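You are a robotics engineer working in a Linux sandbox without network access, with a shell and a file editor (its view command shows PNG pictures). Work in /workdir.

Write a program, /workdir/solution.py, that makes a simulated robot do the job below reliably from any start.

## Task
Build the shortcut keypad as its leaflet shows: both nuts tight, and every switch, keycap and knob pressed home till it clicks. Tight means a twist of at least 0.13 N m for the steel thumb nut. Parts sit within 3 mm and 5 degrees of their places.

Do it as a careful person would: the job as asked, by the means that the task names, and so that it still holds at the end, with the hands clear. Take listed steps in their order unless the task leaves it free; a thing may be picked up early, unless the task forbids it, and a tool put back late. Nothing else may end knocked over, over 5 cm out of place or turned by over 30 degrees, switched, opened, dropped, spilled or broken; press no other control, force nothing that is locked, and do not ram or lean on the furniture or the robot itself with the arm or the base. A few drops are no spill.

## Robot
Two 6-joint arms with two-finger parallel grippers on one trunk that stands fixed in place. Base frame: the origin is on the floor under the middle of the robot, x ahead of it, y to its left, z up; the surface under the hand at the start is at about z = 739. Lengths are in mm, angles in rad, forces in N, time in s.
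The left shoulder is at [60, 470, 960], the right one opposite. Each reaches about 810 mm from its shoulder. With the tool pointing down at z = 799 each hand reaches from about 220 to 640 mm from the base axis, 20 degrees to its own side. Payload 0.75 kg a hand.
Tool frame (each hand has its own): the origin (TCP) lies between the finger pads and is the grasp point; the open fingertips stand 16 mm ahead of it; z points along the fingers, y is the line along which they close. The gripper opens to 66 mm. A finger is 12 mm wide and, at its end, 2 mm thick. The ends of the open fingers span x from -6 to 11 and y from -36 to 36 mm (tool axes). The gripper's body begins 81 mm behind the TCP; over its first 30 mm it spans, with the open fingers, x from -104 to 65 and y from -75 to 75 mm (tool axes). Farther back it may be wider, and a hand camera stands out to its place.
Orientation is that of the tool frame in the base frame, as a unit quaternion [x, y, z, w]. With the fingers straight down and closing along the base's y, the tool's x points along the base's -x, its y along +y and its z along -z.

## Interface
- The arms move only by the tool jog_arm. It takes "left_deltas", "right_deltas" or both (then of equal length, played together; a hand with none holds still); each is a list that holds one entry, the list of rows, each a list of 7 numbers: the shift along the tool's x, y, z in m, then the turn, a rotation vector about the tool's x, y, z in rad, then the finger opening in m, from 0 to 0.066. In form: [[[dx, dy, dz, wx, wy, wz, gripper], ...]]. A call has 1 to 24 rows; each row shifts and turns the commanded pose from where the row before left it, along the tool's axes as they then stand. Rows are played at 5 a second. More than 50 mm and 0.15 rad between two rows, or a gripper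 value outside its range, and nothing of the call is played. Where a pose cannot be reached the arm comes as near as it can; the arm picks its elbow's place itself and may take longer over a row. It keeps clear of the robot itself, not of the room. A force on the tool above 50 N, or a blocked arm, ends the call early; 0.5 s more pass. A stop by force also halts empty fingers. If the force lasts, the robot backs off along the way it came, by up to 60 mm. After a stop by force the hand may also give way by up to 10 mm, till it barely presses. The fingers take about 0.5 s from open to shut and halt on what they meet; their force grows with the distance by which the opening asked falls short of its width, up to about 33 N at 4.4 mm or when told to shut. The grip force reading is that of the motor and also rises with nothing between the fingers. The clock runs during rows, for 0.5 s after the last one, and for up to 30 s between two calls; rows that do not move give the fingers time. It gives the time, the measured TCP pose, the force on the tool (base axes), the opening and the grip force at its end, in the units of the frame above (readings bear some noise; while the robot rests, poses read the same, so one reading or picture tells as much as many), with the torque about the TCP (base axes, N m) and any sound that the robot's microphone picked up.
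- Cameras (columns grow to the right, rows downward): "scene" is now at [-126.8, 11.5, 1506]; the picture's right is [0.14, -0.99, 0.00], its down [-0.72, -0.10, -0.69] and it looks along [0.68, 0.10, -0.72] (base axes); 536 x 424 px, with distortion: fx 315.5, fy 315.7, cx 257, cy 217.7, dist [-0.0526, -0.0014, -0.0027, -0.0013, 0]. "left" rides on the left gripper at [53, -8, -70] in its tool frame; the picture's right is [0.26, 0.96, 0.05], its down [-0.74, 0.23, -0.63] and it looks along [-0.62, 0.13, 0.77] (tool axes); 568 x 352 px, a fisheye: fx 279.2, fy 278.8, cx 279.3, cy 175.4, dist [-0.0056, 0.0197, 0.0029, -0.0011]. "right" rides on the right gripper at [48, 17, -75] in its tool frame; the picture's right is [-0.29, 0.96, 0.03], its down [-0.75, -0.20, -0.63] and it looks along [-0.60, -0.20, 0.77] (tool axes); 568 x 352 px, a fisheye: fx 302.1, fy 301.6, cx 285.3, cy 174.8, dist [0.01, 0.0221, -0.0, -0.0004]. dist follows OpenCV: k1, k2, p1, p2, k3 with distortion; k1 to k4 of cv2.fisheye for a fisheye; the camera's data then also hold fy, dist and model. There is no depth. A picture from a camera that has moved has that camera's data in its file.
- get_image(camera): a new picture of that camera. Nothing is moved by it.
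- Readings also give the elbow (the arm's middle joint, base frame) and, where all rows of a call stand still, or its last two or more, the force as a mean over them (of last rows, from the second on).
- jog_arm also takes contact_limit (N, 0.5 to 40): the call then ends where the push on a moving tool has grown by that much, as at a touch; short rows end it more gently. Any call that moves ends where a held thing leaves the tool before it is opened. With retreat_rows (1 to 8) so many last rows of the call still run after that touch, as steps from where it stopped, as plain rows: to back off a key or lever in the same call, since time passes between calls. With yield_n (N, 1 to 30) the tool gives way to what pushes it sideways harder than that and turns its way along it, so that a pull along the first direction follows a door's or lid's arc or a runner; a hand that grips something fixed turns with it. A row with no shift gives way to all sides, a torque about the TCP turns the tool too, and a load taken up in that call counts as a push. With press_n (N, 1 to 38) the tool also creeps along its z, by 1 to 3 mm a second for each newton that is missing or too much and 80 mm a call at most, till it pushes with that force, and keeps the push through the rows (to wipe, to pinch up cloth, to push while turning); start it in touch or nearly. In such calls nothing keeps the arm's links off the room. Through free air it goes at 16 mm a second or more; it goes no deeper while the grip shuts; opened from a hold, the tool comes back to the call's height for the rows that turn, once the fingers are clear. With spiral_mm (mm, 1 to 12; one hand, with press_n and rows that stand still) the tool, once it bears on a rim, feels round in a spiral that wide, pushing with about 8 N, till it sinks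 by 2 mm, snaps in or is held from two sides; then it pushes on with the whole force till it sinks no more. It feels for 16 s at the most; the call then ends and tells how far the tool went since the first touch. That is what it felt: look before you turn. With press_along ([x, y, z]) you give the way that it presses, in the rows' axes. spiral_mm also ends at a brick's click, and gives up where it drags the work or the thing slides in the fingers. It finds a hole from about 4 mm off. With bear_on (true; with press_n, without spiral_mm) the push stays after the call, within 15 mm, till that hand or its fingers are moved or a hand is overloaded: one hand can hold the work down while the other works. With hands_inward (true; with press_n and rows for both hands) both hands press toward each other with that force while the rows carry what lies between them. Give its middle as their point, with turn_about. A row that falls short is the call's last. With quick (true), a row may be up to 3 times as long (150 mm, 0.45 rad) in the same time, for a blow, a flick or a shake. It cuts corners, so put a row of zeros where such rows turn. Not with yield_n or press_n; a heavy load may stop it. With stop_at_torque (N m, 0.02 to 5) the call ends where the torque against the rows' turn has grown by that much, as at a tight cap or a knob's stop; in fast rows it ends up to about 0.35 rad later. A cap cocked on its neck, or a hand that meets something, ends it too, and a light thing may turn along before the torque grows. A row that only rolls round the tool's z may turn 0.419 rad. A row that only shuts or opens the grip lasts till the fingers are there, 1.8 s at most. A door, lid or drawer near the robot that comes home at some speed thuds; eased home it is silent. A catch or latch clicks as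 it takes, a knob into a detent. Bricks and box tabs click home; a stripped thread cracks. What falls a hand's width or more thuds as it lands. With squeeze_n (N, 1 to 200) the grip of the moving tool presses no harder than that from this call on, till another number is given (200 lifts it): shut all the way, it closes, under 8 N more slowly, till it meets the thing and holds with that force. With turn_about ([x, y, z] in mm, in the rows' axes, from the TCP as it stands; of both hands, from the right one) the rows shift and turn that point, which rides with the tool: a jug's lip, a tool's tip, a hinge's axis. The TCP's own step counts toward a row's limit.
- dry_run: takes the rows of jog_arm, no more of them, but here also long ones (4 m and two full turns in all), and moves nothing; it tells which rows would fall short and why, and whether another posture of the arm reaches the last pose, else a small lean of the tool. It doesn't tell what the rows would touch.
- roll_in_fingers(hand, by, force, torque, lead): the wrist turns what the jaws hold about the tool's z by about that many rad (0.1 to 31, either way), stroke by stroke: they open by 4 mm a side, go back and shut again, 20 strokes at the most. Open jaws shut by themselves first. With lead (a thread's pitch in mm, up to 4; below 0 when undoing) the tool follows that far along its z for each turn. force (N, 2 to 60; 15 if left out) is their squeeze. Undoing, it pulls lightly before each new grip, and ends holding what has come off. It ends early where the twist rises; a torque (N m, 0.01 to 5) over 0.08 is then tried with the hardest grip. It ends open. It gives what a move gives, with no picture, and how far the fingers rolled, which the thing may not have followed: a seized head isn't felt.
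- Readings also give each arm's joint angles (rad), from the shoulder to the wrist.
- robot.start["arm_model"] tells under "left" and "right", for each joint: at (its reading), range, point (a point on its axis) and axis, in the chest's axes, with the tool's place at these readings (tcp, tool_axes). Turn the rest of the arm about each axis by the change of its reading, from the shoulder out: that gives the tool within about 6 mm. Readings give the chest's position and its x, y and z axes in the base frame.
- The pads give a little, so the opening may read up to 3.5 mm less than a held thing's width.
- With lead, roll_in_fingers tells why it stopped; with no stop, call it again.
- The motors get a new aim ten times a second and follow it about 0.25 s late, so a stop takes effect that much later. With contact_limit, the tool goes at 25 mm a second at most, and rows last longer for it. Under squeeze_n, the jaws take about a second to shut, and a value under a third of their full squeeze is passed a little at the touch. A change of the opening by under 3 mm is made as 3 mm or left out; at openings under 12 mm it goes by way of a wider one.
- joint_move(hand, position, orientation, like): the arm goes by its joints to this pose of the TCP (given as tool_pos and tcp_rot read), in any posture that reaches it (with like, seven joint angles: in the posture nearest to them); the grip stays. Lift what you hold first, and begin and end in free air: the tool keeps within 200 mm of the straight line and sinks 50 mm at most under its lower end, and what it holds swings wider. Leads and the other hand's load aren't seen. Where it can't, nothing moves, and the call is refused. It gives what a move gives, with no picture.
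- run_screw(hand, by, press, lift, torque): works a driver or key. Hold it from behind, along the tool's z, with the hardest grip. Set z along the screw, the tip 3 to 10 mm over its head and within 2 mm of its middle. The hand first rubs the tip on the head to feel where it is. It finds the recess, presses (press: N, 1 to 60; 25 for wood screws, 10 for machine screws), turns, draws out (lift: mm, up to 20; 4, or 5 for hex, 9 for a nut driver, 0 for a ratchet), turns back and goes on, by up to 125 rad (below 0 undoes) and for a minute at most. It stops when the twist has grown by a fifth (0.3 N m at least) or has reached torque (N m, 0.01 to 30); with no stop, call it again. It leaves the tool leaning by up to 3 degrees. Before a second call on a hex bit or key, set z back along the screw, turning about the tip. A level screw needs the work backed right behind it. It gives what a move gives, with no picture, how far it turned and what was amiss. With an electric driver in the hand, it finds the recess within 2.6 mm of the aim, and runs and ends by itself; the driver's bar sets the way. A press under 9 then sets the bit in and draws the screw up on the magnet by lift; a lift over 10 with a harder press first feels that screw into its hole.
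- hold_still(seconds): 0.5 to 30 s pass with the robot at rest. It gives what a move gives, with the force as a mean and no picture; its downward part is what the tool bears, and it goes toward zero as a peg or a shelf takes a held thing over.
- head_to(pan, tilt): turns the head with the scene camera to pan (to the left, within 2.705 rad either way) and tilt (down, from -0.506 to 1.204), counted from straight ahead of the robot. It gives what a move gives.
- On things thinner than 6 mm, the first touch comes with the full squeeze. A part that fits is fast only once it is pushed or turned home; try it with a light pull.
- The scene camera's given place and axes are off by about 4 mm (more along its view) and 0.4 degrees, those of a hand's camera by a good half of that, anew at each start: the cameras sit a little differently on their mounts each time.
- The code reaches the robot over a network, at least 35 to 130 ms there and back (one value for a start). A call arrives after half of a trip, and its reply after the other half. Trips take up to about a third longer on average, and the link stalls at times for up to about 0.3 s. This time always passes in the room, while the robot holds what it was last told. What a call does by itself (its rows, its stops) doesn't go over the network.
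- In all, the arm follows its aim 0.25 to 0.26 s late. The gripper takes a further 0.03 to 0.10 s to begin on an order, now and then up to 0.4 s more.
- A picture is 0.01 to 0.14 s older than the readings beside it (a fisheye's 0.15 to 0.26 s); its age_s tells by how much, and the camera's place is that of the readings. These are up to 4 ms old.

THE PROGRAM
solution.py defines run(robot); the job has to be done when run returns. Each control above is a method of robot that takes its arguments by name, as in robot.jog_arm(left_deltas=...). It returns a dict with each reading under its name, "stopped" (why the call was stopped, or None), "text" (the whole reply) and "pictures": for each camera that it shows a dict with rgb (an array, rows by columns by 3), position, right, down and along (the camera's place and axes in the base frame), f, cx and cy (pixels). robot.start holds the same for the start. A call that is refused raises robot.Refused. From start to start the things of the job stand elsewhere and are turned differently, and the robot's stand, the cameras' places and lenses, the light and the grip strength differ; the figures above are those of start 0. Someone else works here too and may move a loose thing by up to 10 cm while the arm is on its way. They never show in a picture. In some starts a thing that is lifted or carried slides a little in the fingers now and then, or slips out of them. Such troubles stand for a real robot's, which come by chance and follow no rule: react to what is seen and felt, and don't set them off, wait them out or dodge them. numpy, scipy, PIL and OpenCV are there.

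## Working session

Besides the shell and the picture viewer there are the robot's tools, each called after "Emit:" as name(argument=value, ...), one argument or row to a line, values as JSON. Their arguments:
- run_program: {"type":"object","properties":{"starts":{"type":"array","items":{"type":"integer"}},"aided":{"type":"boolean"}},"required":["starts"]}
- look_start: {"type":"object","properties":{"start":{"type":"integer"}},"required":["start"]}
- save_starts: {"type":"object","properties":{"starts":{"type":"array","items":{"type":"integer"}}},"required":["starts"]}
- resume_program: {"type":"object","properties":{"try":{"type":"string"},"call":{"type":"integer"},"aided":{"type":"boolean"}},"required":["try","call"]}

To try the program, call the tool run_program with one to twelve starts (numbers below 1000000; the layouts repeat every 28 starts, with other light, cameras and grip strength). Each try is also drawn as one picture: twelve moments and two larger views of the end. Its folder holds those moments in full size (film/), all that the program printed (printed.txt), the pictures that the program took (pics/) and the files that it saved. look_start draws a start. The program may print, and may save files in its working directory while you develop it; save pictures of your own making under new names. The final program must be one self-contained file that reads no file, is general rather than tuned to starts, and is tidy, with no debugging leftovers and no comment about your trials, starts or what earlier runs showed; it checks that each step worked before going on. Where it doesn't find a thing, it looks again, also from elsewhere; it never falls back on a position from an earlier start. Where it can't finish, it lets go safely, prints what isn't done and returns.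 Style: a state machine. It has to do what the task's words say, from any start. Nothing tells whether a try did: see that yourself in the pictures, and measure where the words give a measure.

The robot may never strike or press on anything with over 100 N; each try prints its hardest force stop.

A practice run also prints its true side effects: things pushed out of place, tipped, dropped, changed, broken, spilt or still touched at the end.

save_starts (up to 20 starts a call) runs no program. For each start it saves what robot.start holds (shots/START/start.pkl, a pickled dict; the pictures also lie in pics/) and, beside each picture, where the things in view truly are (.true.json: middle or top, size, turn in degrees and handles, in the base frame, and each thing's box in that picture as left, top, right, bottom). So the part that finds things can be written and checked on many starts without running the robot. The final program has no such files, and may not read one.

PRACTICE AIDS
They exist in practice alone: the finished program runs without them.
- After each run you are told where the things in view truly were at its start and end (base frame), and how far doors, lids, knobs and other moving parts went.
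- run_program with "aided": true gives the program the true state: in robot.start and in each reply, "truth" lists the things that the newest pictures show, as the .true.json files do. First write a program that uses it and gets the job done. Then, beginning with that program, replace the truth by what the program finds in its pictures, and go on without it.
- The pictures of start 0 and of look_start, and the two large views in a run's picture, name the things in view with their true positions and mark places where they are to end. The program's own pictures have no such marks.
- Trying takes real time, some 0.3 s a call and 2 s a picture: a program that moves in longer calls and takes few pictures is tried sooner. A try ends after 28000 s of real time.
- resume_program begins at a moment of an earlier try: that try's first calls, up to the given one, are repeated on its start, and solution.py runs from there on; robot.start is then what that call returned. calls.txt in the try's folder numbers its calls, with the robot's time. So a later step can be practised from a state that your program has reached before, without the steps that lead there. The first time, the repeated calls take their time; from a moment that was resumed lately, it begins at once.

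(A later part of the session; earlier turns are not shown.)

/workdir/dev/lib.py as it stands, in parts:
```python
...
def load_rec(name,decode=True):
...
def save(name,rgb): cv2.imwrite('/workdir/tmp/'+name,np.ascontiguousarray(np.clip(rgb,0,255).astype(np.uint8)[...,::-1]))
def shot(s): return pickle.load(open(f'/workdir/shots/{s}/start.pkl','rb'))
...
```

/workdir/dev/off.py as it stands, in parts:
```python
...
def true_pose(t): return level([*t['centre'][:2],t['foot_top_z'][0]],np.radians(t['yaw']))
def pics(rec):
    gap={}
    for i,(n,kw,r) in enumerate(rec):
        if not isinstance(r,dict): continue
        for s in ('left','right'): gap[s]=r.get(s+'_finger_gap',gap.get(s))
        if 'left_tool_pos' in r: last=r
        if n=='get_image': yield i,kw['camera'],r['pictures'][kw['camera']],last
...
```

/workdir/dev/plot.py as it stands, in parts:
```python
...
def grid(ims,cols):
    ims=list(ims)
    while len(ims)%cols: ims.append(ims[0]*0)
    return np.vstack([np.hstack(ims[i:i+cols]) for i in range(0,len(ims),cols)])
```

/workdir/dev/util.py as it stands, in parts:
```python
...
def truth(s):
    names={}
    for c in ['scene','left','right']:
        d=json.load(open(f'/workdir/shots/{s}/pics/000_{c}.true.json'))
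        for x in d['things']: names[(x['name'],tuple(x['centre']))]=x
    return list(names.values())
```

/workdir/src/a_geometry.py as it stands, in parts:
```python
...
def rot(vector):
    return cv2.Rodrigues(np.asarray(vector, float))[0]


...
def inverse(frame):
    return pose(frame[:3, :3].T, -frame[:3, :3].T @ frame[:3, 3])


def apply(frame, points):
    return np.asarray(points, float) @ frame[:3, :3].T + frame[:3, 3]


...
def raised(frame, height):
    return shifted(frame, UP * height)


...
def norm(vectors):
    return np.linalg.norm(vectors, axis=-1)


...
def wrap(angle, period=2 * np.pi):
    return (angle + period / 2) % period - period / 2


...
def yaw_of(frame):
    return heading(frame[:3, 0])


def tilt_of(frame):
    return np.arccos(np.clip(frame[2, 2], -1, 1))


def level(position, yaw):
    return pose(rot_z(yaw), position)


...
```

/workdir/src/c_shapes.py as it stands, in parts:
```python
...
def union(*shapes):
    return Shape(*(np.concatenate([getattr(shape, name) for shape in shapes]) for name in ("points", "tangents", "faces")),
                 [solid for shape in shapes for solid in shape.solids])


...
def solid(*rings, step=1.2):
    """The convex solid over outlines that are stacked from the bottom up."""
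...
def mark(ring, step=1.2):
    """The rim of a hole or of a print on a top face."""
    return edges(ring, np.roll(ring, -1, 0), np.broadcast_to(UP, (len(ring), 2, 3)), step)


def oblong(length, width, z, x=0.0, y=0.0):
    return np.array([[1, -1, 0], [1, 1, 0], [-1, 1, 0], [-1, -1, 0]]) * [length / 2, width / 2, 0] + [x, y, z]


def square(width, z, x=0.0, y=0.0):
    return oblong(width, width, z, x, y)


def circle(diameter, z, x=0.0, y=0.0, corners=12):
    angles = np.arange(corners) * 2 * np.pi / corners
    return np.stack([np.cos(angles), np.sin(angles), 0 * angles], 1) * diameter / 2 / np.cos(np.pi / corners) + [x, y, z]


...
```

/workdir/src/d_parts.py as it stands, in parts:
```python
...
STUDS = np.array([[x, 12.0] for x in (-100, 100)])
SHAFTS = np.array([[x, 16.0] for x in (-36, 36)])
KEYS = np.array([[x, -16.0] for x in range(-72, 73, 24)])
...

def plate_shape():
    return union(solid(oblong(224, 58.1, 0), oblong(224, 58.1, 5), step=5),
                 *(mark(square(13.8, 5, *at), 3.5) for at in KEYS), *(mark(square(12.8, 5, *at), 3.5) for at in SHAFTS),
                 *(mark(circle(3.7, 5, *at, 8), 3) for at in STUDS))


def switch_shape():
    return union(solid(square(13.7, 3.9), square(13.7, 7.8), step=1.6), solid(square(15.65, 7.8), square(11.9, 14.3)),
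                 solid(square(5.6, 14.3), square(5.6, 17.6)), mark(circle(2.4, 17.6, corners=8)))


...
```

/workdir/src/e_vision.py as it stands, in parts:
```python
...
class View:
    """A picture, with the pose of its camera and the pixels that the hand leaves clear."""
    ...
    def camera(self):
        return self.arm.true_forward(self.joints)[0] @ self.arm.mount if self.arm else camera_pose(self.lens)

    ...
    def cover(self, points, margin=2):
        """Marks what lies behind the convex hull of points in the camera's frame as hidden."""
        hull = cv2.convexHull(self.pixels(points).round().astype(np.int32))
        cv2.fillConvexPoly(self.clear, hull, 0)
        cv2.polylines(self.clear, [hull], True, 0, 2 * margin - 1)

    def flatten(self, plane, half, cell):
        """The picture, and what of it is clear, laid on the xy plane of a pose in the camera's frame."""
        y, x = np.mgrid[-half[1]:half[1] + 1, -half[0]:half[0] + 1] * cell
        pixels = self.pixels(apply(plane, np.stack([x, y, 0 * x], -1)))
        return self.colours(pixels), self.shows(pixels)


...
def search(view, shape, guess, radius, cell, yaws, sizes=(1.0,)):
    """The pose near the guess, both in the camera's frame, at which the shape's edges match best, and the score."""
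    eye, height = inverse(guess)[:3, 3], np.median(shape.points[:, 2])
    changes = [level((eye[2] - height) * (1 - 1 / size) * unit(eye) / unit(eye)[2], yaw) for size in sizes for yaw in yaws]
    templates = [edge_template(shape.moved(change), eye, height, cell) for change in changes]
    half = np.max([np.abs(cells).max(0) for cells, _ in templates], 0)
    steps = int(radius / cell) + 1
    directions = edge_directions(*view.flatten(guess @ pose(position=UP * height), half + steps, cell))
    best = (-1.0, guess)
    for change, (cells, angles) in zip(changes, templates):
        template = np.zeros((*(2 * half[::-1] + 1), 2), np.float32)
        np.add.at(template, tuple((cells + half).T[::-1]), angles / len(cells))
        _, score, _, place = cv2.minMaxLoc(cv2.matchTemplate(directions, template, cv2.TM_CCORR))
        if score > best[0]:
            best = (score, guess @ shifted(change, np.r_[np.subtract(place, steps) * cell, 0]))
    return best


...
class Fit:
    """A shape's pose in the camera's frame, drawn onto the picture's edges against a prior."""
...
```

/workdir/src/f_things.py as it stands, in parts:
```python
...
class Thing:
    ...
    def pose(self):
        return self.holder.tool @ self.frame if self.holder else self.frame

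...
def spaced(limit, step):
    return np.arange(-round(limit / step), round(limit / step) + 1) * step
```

View /workdir/tmp/m.png

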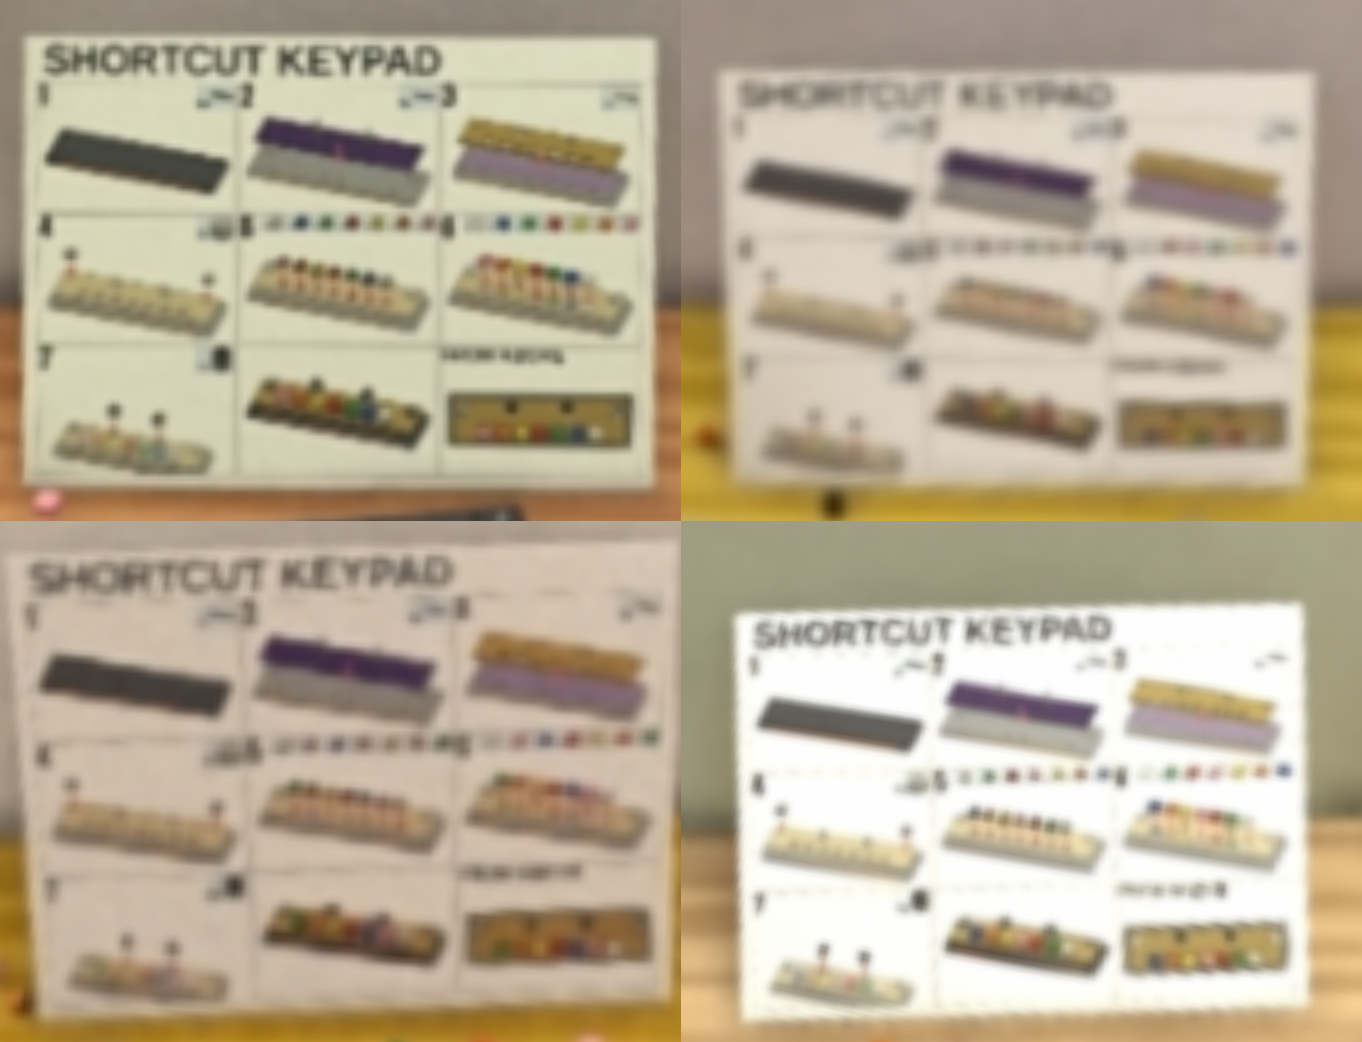

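```bash
cd /workdir && cat >> src/d_parts.py <<'EOF'
LEAFLET_SLOPE = 1.07
LEAFLET_HEIGHT = 0.71                  # as the next two, in widths of the leaflet
DRAWING_PLACE, DRAWING_SCALE = np.array([0.3167, 0.105, 0.0]), 0.001247


def leaflet_shape(width):
    """The sheet and its darker pictures, about the middle of its lower edge."""
    slanted = np.array([[-0.146, 0.005, 0], [0.126, -0.054, 0], [0.146, -0.003, 0], [-0.119, 0.054, 0]])
    outlines = (oblong(1, LEAFLET_HEIGHT, 0, y=LEAFLET_HEIGHT / 2), slanted + [-0.321, 0.515, 0],
                slanted * [1, 1.12, 1] + [-0.002, 0.117, 0], slanted * [0.94, 0.82, 1] + [-0.002, 0.543, 0],
                oblong(235.6, 67.6, 0) * DRAWING_SCALE + DRAWING_PLACE)
    return union(*(mark(outline * width, 8) for outline in outlines))


EOF
cat > src/e_vision2.py <<'EOF'
# ---------------------------------------------------------------- the first look, with the head's camera

def purple(image):
    return np.clip((np.minimum(image[..., 0], image[..., 2]) - image[..., 1]) / (image.max(-1) + 10) * 6 - 0.4, 0, 1)


def find_flat(view, shape, height):
    """The pose of a long flat thing that lies on the bench, up to a half turn; its place is then covered."""
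    guess = inverse(view.camera) @ pose(position=[440, 0, height])
    score, seen = search(view, shape, guess, (220, 400), 3.5, np.arange(0, np.pi, 0.04), (0.94, 0.99))
    return score, seen


def first_look(picture, bench):
    """Rough poses of the base, the circuit board and the plate."""
    view, poses = View(picture), []
    image = view.image
    wood = np.median(view.flatten(inverse(view.camera) @ pose(position=[420, 50, bench]), (15, 30), 10)[0].max(-1))
    dark = np.clip(3.0 - 4 * image.max(-1) / wood, 0, 1) * (1 - purple(image))
    for likeness, shape, height in ((100 * purple(image), mark(oblong(224, 58.1, 0), 4), 10),
                                    (100 * dark, solid(oblong(235.6, 67.6, 0), oblong(235.6, 67.6, 14), step=4), 0),
                                    (image, plate_shape(), 12)):
        view.image = np.atleast_3d(likeness) * np.ones(3, np.float32)
        score, seen = find_flat(view, shape, bench + height)
        view.cover(apply(seen, shape.points), 3)
        poses.append((score, scaled_to_height(view.camera, seen, bench + height)[0]))
    return poses


def scaled_to_height(camera, seen, height):
    """The pose and size that look like the seen one, with the origin at that height."""
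    size = (height - camera[2, 3]) / (camera[2, :3] @ seen[:3, 3])
    return camera @ pose(seen[:3, :3], seen[:3, 3] * size), size


def find_leaflet(picture, bench, width=440):
    """The pose and width of the leaflet, which leans back behind the work."""
    view, shape = View(picture), leaflet_shape(width)
    guesses = [level([600, 0, bench], yaw - np.pi / 2) @ pose(rot([LEAFLET_SLOPE, 0, 0])) for yaw in spaced(0.36, 0.06)]
    score, seen = max((search(view, shape, inverse(view.camera) @ guess, (300, 140), 6, [0], 1 + spaced(0.2, 0.025))
                       for guess in guesses), key=lambda found: found[0])
    fit = Fit(view, shape, seen, seen, np.diag(np.square([10, 10, 30, 0.01, 0.04, 0.03])))
    frame, size = scaled_to_height(view.camera, fit.pose, bench)
    return fit.support, frame, width * size


EOF
python3 - <<'EOF'
s=open('/workdir/src/e_vision.py').read()
s=s.replace("steps = int(radius / cell) + 1","steps = (np.divide(radius, cell) + 1).astype(int)")
open('/workdir/src/e_vision.py','w').write(s)
EOF
cat > dev/t_head.py <<'EOF'
exec(open('dev/off.py').read())
import util
def test(s,p):
    T={t['name']:t for t in util.truth(s)}; t0=time.time()
    out=[]
    for (sc,P),n in zip(first_look(p,735),('keypad circuit board','keypad base','switch plate')):
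        d=P[:2,3]-T[n]['centre'][:2]; a=np.degrees(wrap(yaw_of(P)-np.radians(T[n]['yaw']),np.pi))
        out.append('%.2f %4.0f %4.0f %3.0f%s'%(sc,*d,a,' BAD' if norm(d)>28 or abs(a)>6 else '    '))
    sc,F,w=find_leaflet(p,T['keypad base']['foot_top_z'][0])
    print(s,' | '.join(out),'leaf %.2f'%sc,F[:2,3].round(),'%.0f %.0f %.2f'%(w,np.degrees(yaw_of(F)),tilt_of(F)),'%.1fs'%(time.time()-t0))
for s in (0,3,5,12,20,24):
    test(s,[p for i,cam,p,l in pics(load_rec(f'013_start{s}')) if cam=='scene'][1])
for s in range(28): test(s,shot(s)['pictures']['scene'])
EOF
python3 dev/t_head.py
```

```text
0 0.74    3    5   0     | 0.67   -3   -4   1     | 0.36  -13  -17   0     leaf 0.86 [650. 133.] 443 -83 1.07 1.9s
3 0.64    8   -7   1     | 0.75   -3   12   0     | 0.45   10   10  -1     leaf 0.90 [610. 126.] 403 -88 1.07 1.9s
5 0.74    5    7   1     | 0.73    1   -2  -1     | 0.34  -54 -438 -10 BAD leaf 0.88 [593.  82.] 395 -82 1.06 1.9s
12 0.64    5   -9  -1     | 0.71   -8   -1  -0     | 0.37   -7   -5  -1     leaf 0.84 [592.  44.] 443 -86 1.07 1.9s
20 0.80    9   -3   1     | 0.72    4   -8   1     | 0.37  -84 -127   0 BAD leaf 0.88 [649.  12.] 439 -91 1.07 1.9s
24 0.84   10   15   1     | 0.68    5    5  -0     | 0.45   18   -7   5     leaf 0.86 [550. -93.] 397 -92 1.07 1.9s
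0 0.72    3    2   0     | 0.63   -3   -4   1     | 0.38    7   12   0     leaf 0.71 [650. 131.] 442 -81 1.07 1.9s
1 0.79    7   -4  -1     | 0.51    5   -2   1     | 0.50    8   -4  -0     leaf 0.74 [613.   5.] 443 -87 1.07 1.9s
2 0.78    3   -2  -1     | 0.58   -5    6   1     | 0.35  -92   18  -4 BAD leaf 0.79 [672.  33.] 434 -93 1.07 2.0s
3 0.60    8   -7   1     | 0.74   -3   12   0     | 0.45   10   10  -1     leaf 0.70 [608. 127.] 404 -87 1.07 1.9s
4 0.75    5    5   1     | 0.60    3   -8  -0     | 0.39    8  -16   0     leaf 0.70 [ 575. -104.] 461 -94 1.07 1.9s
5 0.73    5    7   1     | 0.71    4   -6  -1     | 0.33  -60   54 -10 BAD leaf 0.40 [437.  16.] 388 -81 1.07 1.9s
6 0.77   14  -16   3     | 0.58    9   -5   0     | 0.38    7   -5   2     leaf 0.80 [603. -26.] 417 -86 1.07 1.9s
7 0.61  -13  -12   1     | 0.71    3   11   2     | 0.44   11   16   2     leaf 0.70 [581.  63.] 398 -87 1.07 1.9s
8 0.83   13  -10   2     | 0.75    3    4  -0     | 0.45    9   12   1     leaf 0.73 [592. 129.] 447 -89 1.07 1.9s
9 0.73   13  -16  -3     | 0.73    2   -6   1     | 0.37    1    7   1     leaf 0.70 [582.  84.] 454 -82 1.07 1.9s
10 0.75   -1  -27  -1     | 0.80  -17  -16  -0     | 0.46   -1   -4   0     leaf 0.58 [566.  93.] 383 -87 1.07 1.9s
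11 0.83    0   20   1     | 0.73   -1    9  -1     | 0.42    1    7   2     leaf 0.78 [665. -54.] 432 -86 1.07 1.9s
12 0.63    5   -9  -1     | 0.70   -8   -1  -0     | 0.38    3    2  -1     leaf 0.74 [592.  44.] 444 -87 1.07 1.9s
13 0.82    4   -9   0     | 0.73   -6   -1  -1     | 0.48   -3    2   0     leaf 0.80 [581. -12.] 449 -99 1.07 1.9s
14 0.73    5  -10   2     | 0.70   -2    8   0     | 0.43    3    6   1     leaf 0.66 [615. -27.] 418 -84 1.07 1.9s
15 0.61    7  -13   1     | 0.74   -1    2  -0     | 0.42    4   -4  -1     leaf 0.74 [608.  51.] 402 -100 1.07 1.9s
16 0.78   15   -0   0     | 0.68   10    8  -1     | 0.50   12    1  -1     leaf 0.77 [ 582. -138.] 434 -104 1.07 1.9s
17 0.74   -1  -10  -3     | 0.65   -3   -2   0     | 0.48   -1    6   1     leaf 0.81 [588.  59.] 409 -93 1.07 1.9s
18 0.78    1    0  -1     | 0.63  -10   10  -0     | 0.39   -5   24   1     leaf 0.62 [607.  72.] 403 -82 1.07 1.9s
19 0.77   12   -5   0     | 0.77   10    1   1     | 0.48   10    3  -1     leaf 0.76 [620. -29.] 452 -101 1.07 1.8s
20 0.77    9   -3   1     | 0.69    4   -8   1     | 0.37  -78 -117   3 BAD leaf 0.65 [648.  11.] 439 -93 1.07 1.9s
21 0.70    6   14  -1     | 0.76   -0    9  -1     | 0.41   12    5   1     leaf 0.72 [585. -24.] 444 -92 1.07 1.9s
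22 0.81    4  -18  -1     | 0.72   -9   -6   1     | 0.40   -5   -8  -1     leaf 0.73 [567. 135.] 451 -84 1.07 1.9s
23 0.71    6  -12   0     | 0.67   -9   -1  -1     | 0.44    5    8  -1     leaf 0.75 [553.  78.] 451 -90 1.07 1.9s
24 0.81   10   12   1     | 0.72    2    5  -0     | 0.46   14  -11   5     leaf 0.80 [548. -94.] 398 -92 1.07 1.8s
25 0.76    8  -11   1     | 0.67   -2   -1  -0     | 0.47   10    3  -1     leaf 0.75 [655.  43.] 460 -86 1.07 1.8s
26 0.79   10    5  -1     | 0.77    7   -2   0     | 0.45   18    3  -2     leaf 0.77 [624.  75.] 452 -82 1.07 1.8s
27 0.76   14   -6   2     | 0.61    9   -0   2     | 0.50   16    4  -0     leaf 0.72 [598.  -7.] 414 -83 1.07 1.8s
```

```bash
cd /workdir && cat > tmp/h.py <<'EOF'
exec(open('dev/off.py').read())
import util
ims=[]
for s in range(28):
    T={t['name']:t for t in util.truth(s)}; v=View(shot(s)['pictures']['scene']); v.image=v.lens['rgb']
    ims.append(v.flatten(inverse(v.camera)@raised(true_pose(T['switch plate']),5),(130,55),1.2)[0][::-1])
save('m.png',grid(ims,5))
EOF
python3 tmp/h.py
```

```text
(no output)
```

View /workdir/tmp/m.png

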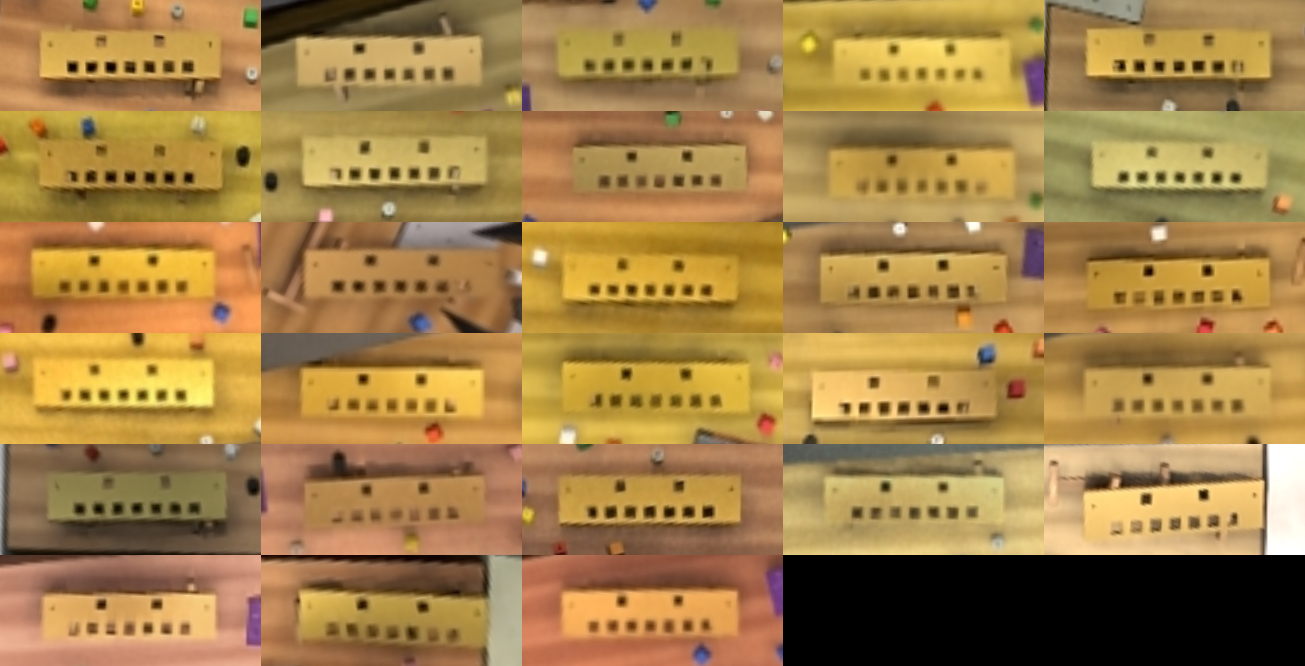

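```bash
cd /workdir && python3 - <<'EOF'
s=open('/workdir/src/e_vision2.py').read()
old=s[s.index("def purple"):s.index("def scaled_to_height")]
new='''def find_boards(picture, bench):
    """Rough poses of the circuit board, the base and the plate; the first two may be off by a half turn."""
    view, poses = View(picture), []
    (red, green, blue), brightness = np.moveaxis(view.image, -1, 0), view.image.max(-1) + 5
    wood = np.median(view.flatten(inverse(view.camera) @ pose(position=[420, 0, bench]), (15, 30), 10)[0].max(-1))
    purple = np.clip((np.minimum(red, blue) - green) / brightness * 6 - 0.4, 0, 1)
    dark = np.clip(3.0 - 4 * brightness / wood, 0, 1) * (1 - purple)
    pitted = np.clip(3.6 - 4 * brightness / cv2.morphologyEx(brightness, cv2.MORPH_CLOSE, np.ones((1, 9))), 0, 1)
    for likeness, shape, height, turn in ((purple, mark(oblong(224, 58.1, 0), 4), 10, np.pi),
                                          (dark, solid(oblong(235.6, 67.6, 0), oblong(235.6, 67.6, 14), step=4), 0, np.pi),
                                          (pitted, plate_holes(), 12, 2 * np.pi)):
        view.image = np.dstack([40 * likeness] * 3)
        guess = inverse(view.camera) @ pose(position=[440, 0, bench + height])
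        score, seen = search(view, shape, guess, (220, 400), 3.2, np.arange(0, turn, 0.045), (0.93, 0.98))
        view.cover(apply(seen, shape.points), 3)
        poses.append((score, scaled_to_height(view.camera, seen, bench + height)[0]))
    return poses


'''
open('/workdir/src/e_vision2.py','w').write(s.replace(old,new))
s=open('/workdir/src/d_parts.py').read()
old=s[s.index("def plate_shape"):s.index("def switch_shape")]
new='''def plate_holes():
    return union(*(mark(square(13.8, 5, *at), 3.5) for at in KEYS), *(mark(square(12.8, 5, *at), 3.5) for at in SHAFTS))


def plate_shape():
    return union(solid(oblong(224, 58.1, 0), oblong(224, 58.1, 5), step=5), plate_holes(),
                 *(mark(circle(3.7, 5, *at, 8), 3) for at in STUDS))


'''
open('/workdir/src/d_parts.py','w').write(s.replace(old,new))
EOF
python3 dev/t_head.py | cut -c1-3,45-75 | paste - - -
```

```text
Traceback (most recent call last):
  File "/workdir/dev/t_head.py", line 12, in <module>
    test(s,[p for i,cam,p,l in pics(load_rec(f'013_start{s}')) if cam=='scene'][1])
    ~~~~^^^^^^^^^^^^^^^^^^^^^^^^^^^^^^^^^^^^^^^^^^^^^^^^^^^^^^^^^^^^^^^^^^^^^^^^^^^
  File "/workdir/dev/t_head.py", line 6, in test
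    for (sc,P),n in zip(first_look(p,735),('keypad circuit board','keypad base','switch plate')):
                        ^^^^^^^^^^
NameError: name 'first_look' is not defined
```

```bash
cd /workdir && sed -i "s/first_look/find_boards/; s/np.radians(T\[n\]\['yaw'\]),np.pi))/np.radians(T[n]['yaw']),np.pi*(1+('plate' in n))))/" dev/t_head.py; python3 dev/t_head.py > tmp/o.txt; grep -c BAD tmp/o.txt; grep BAD tmp/o.txt; awk -F'|' '{split($1,a," "); split($2,b," "); split($3,c," "); printf "%s:%s/%s/%s ", a[1],a[2],b[1],c[1]}' tmp/o.txt
```

```text
1
10 0.67    1  -29   0 BAD | 0.68  -17  -17  -0     | 0.29   -8   -8  -1     leaf 0.58 [566.  93.] 383 -87 1.07 2.5s
0:0.69/0.59/0.34 3:0.61/0.67/0.24 5:0.67/0.62/0.34 12:0.63/0.63/0.31 20:0.72/0.61/0.33 24:0.76/0.59/0.32 0:0.66/0.56/0.36 1:0.76/0.38/0.34 2:0.72/0.49/0.32 3:0.57/0.64/0.26 4:0.70/0.45/0.35 5:0.66/0.60/0.35 6:0.70/0.39/0.31 7:0.54/0.63/0.34 8:0.76/0.65/0.24 9:0.69/0.61/0.32 10:0.67/0.68/0.29 11:0.76/0.65/0.24 12:0.60/0.60/0.30 13:0.72/0.61/0.33 14:0.73/0.57/0.31 15:0.58/0.66/0.36 16:0.69/0.56/0.31 17:0.69/0.55/0.30 18:0.73/0.53/0.33 19:0.71/0.68/0.33 20:0.69/0.57/0.32 21:0.63/0.67/0.20 22:0.76/0.58/0.35 23:0.61/0.58/0.32 24:0.79/0.61/0.28 25:0.73/0.57/0.32 26:0.70/0.66/0.24 27:0.69/0.50/0.31 
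```

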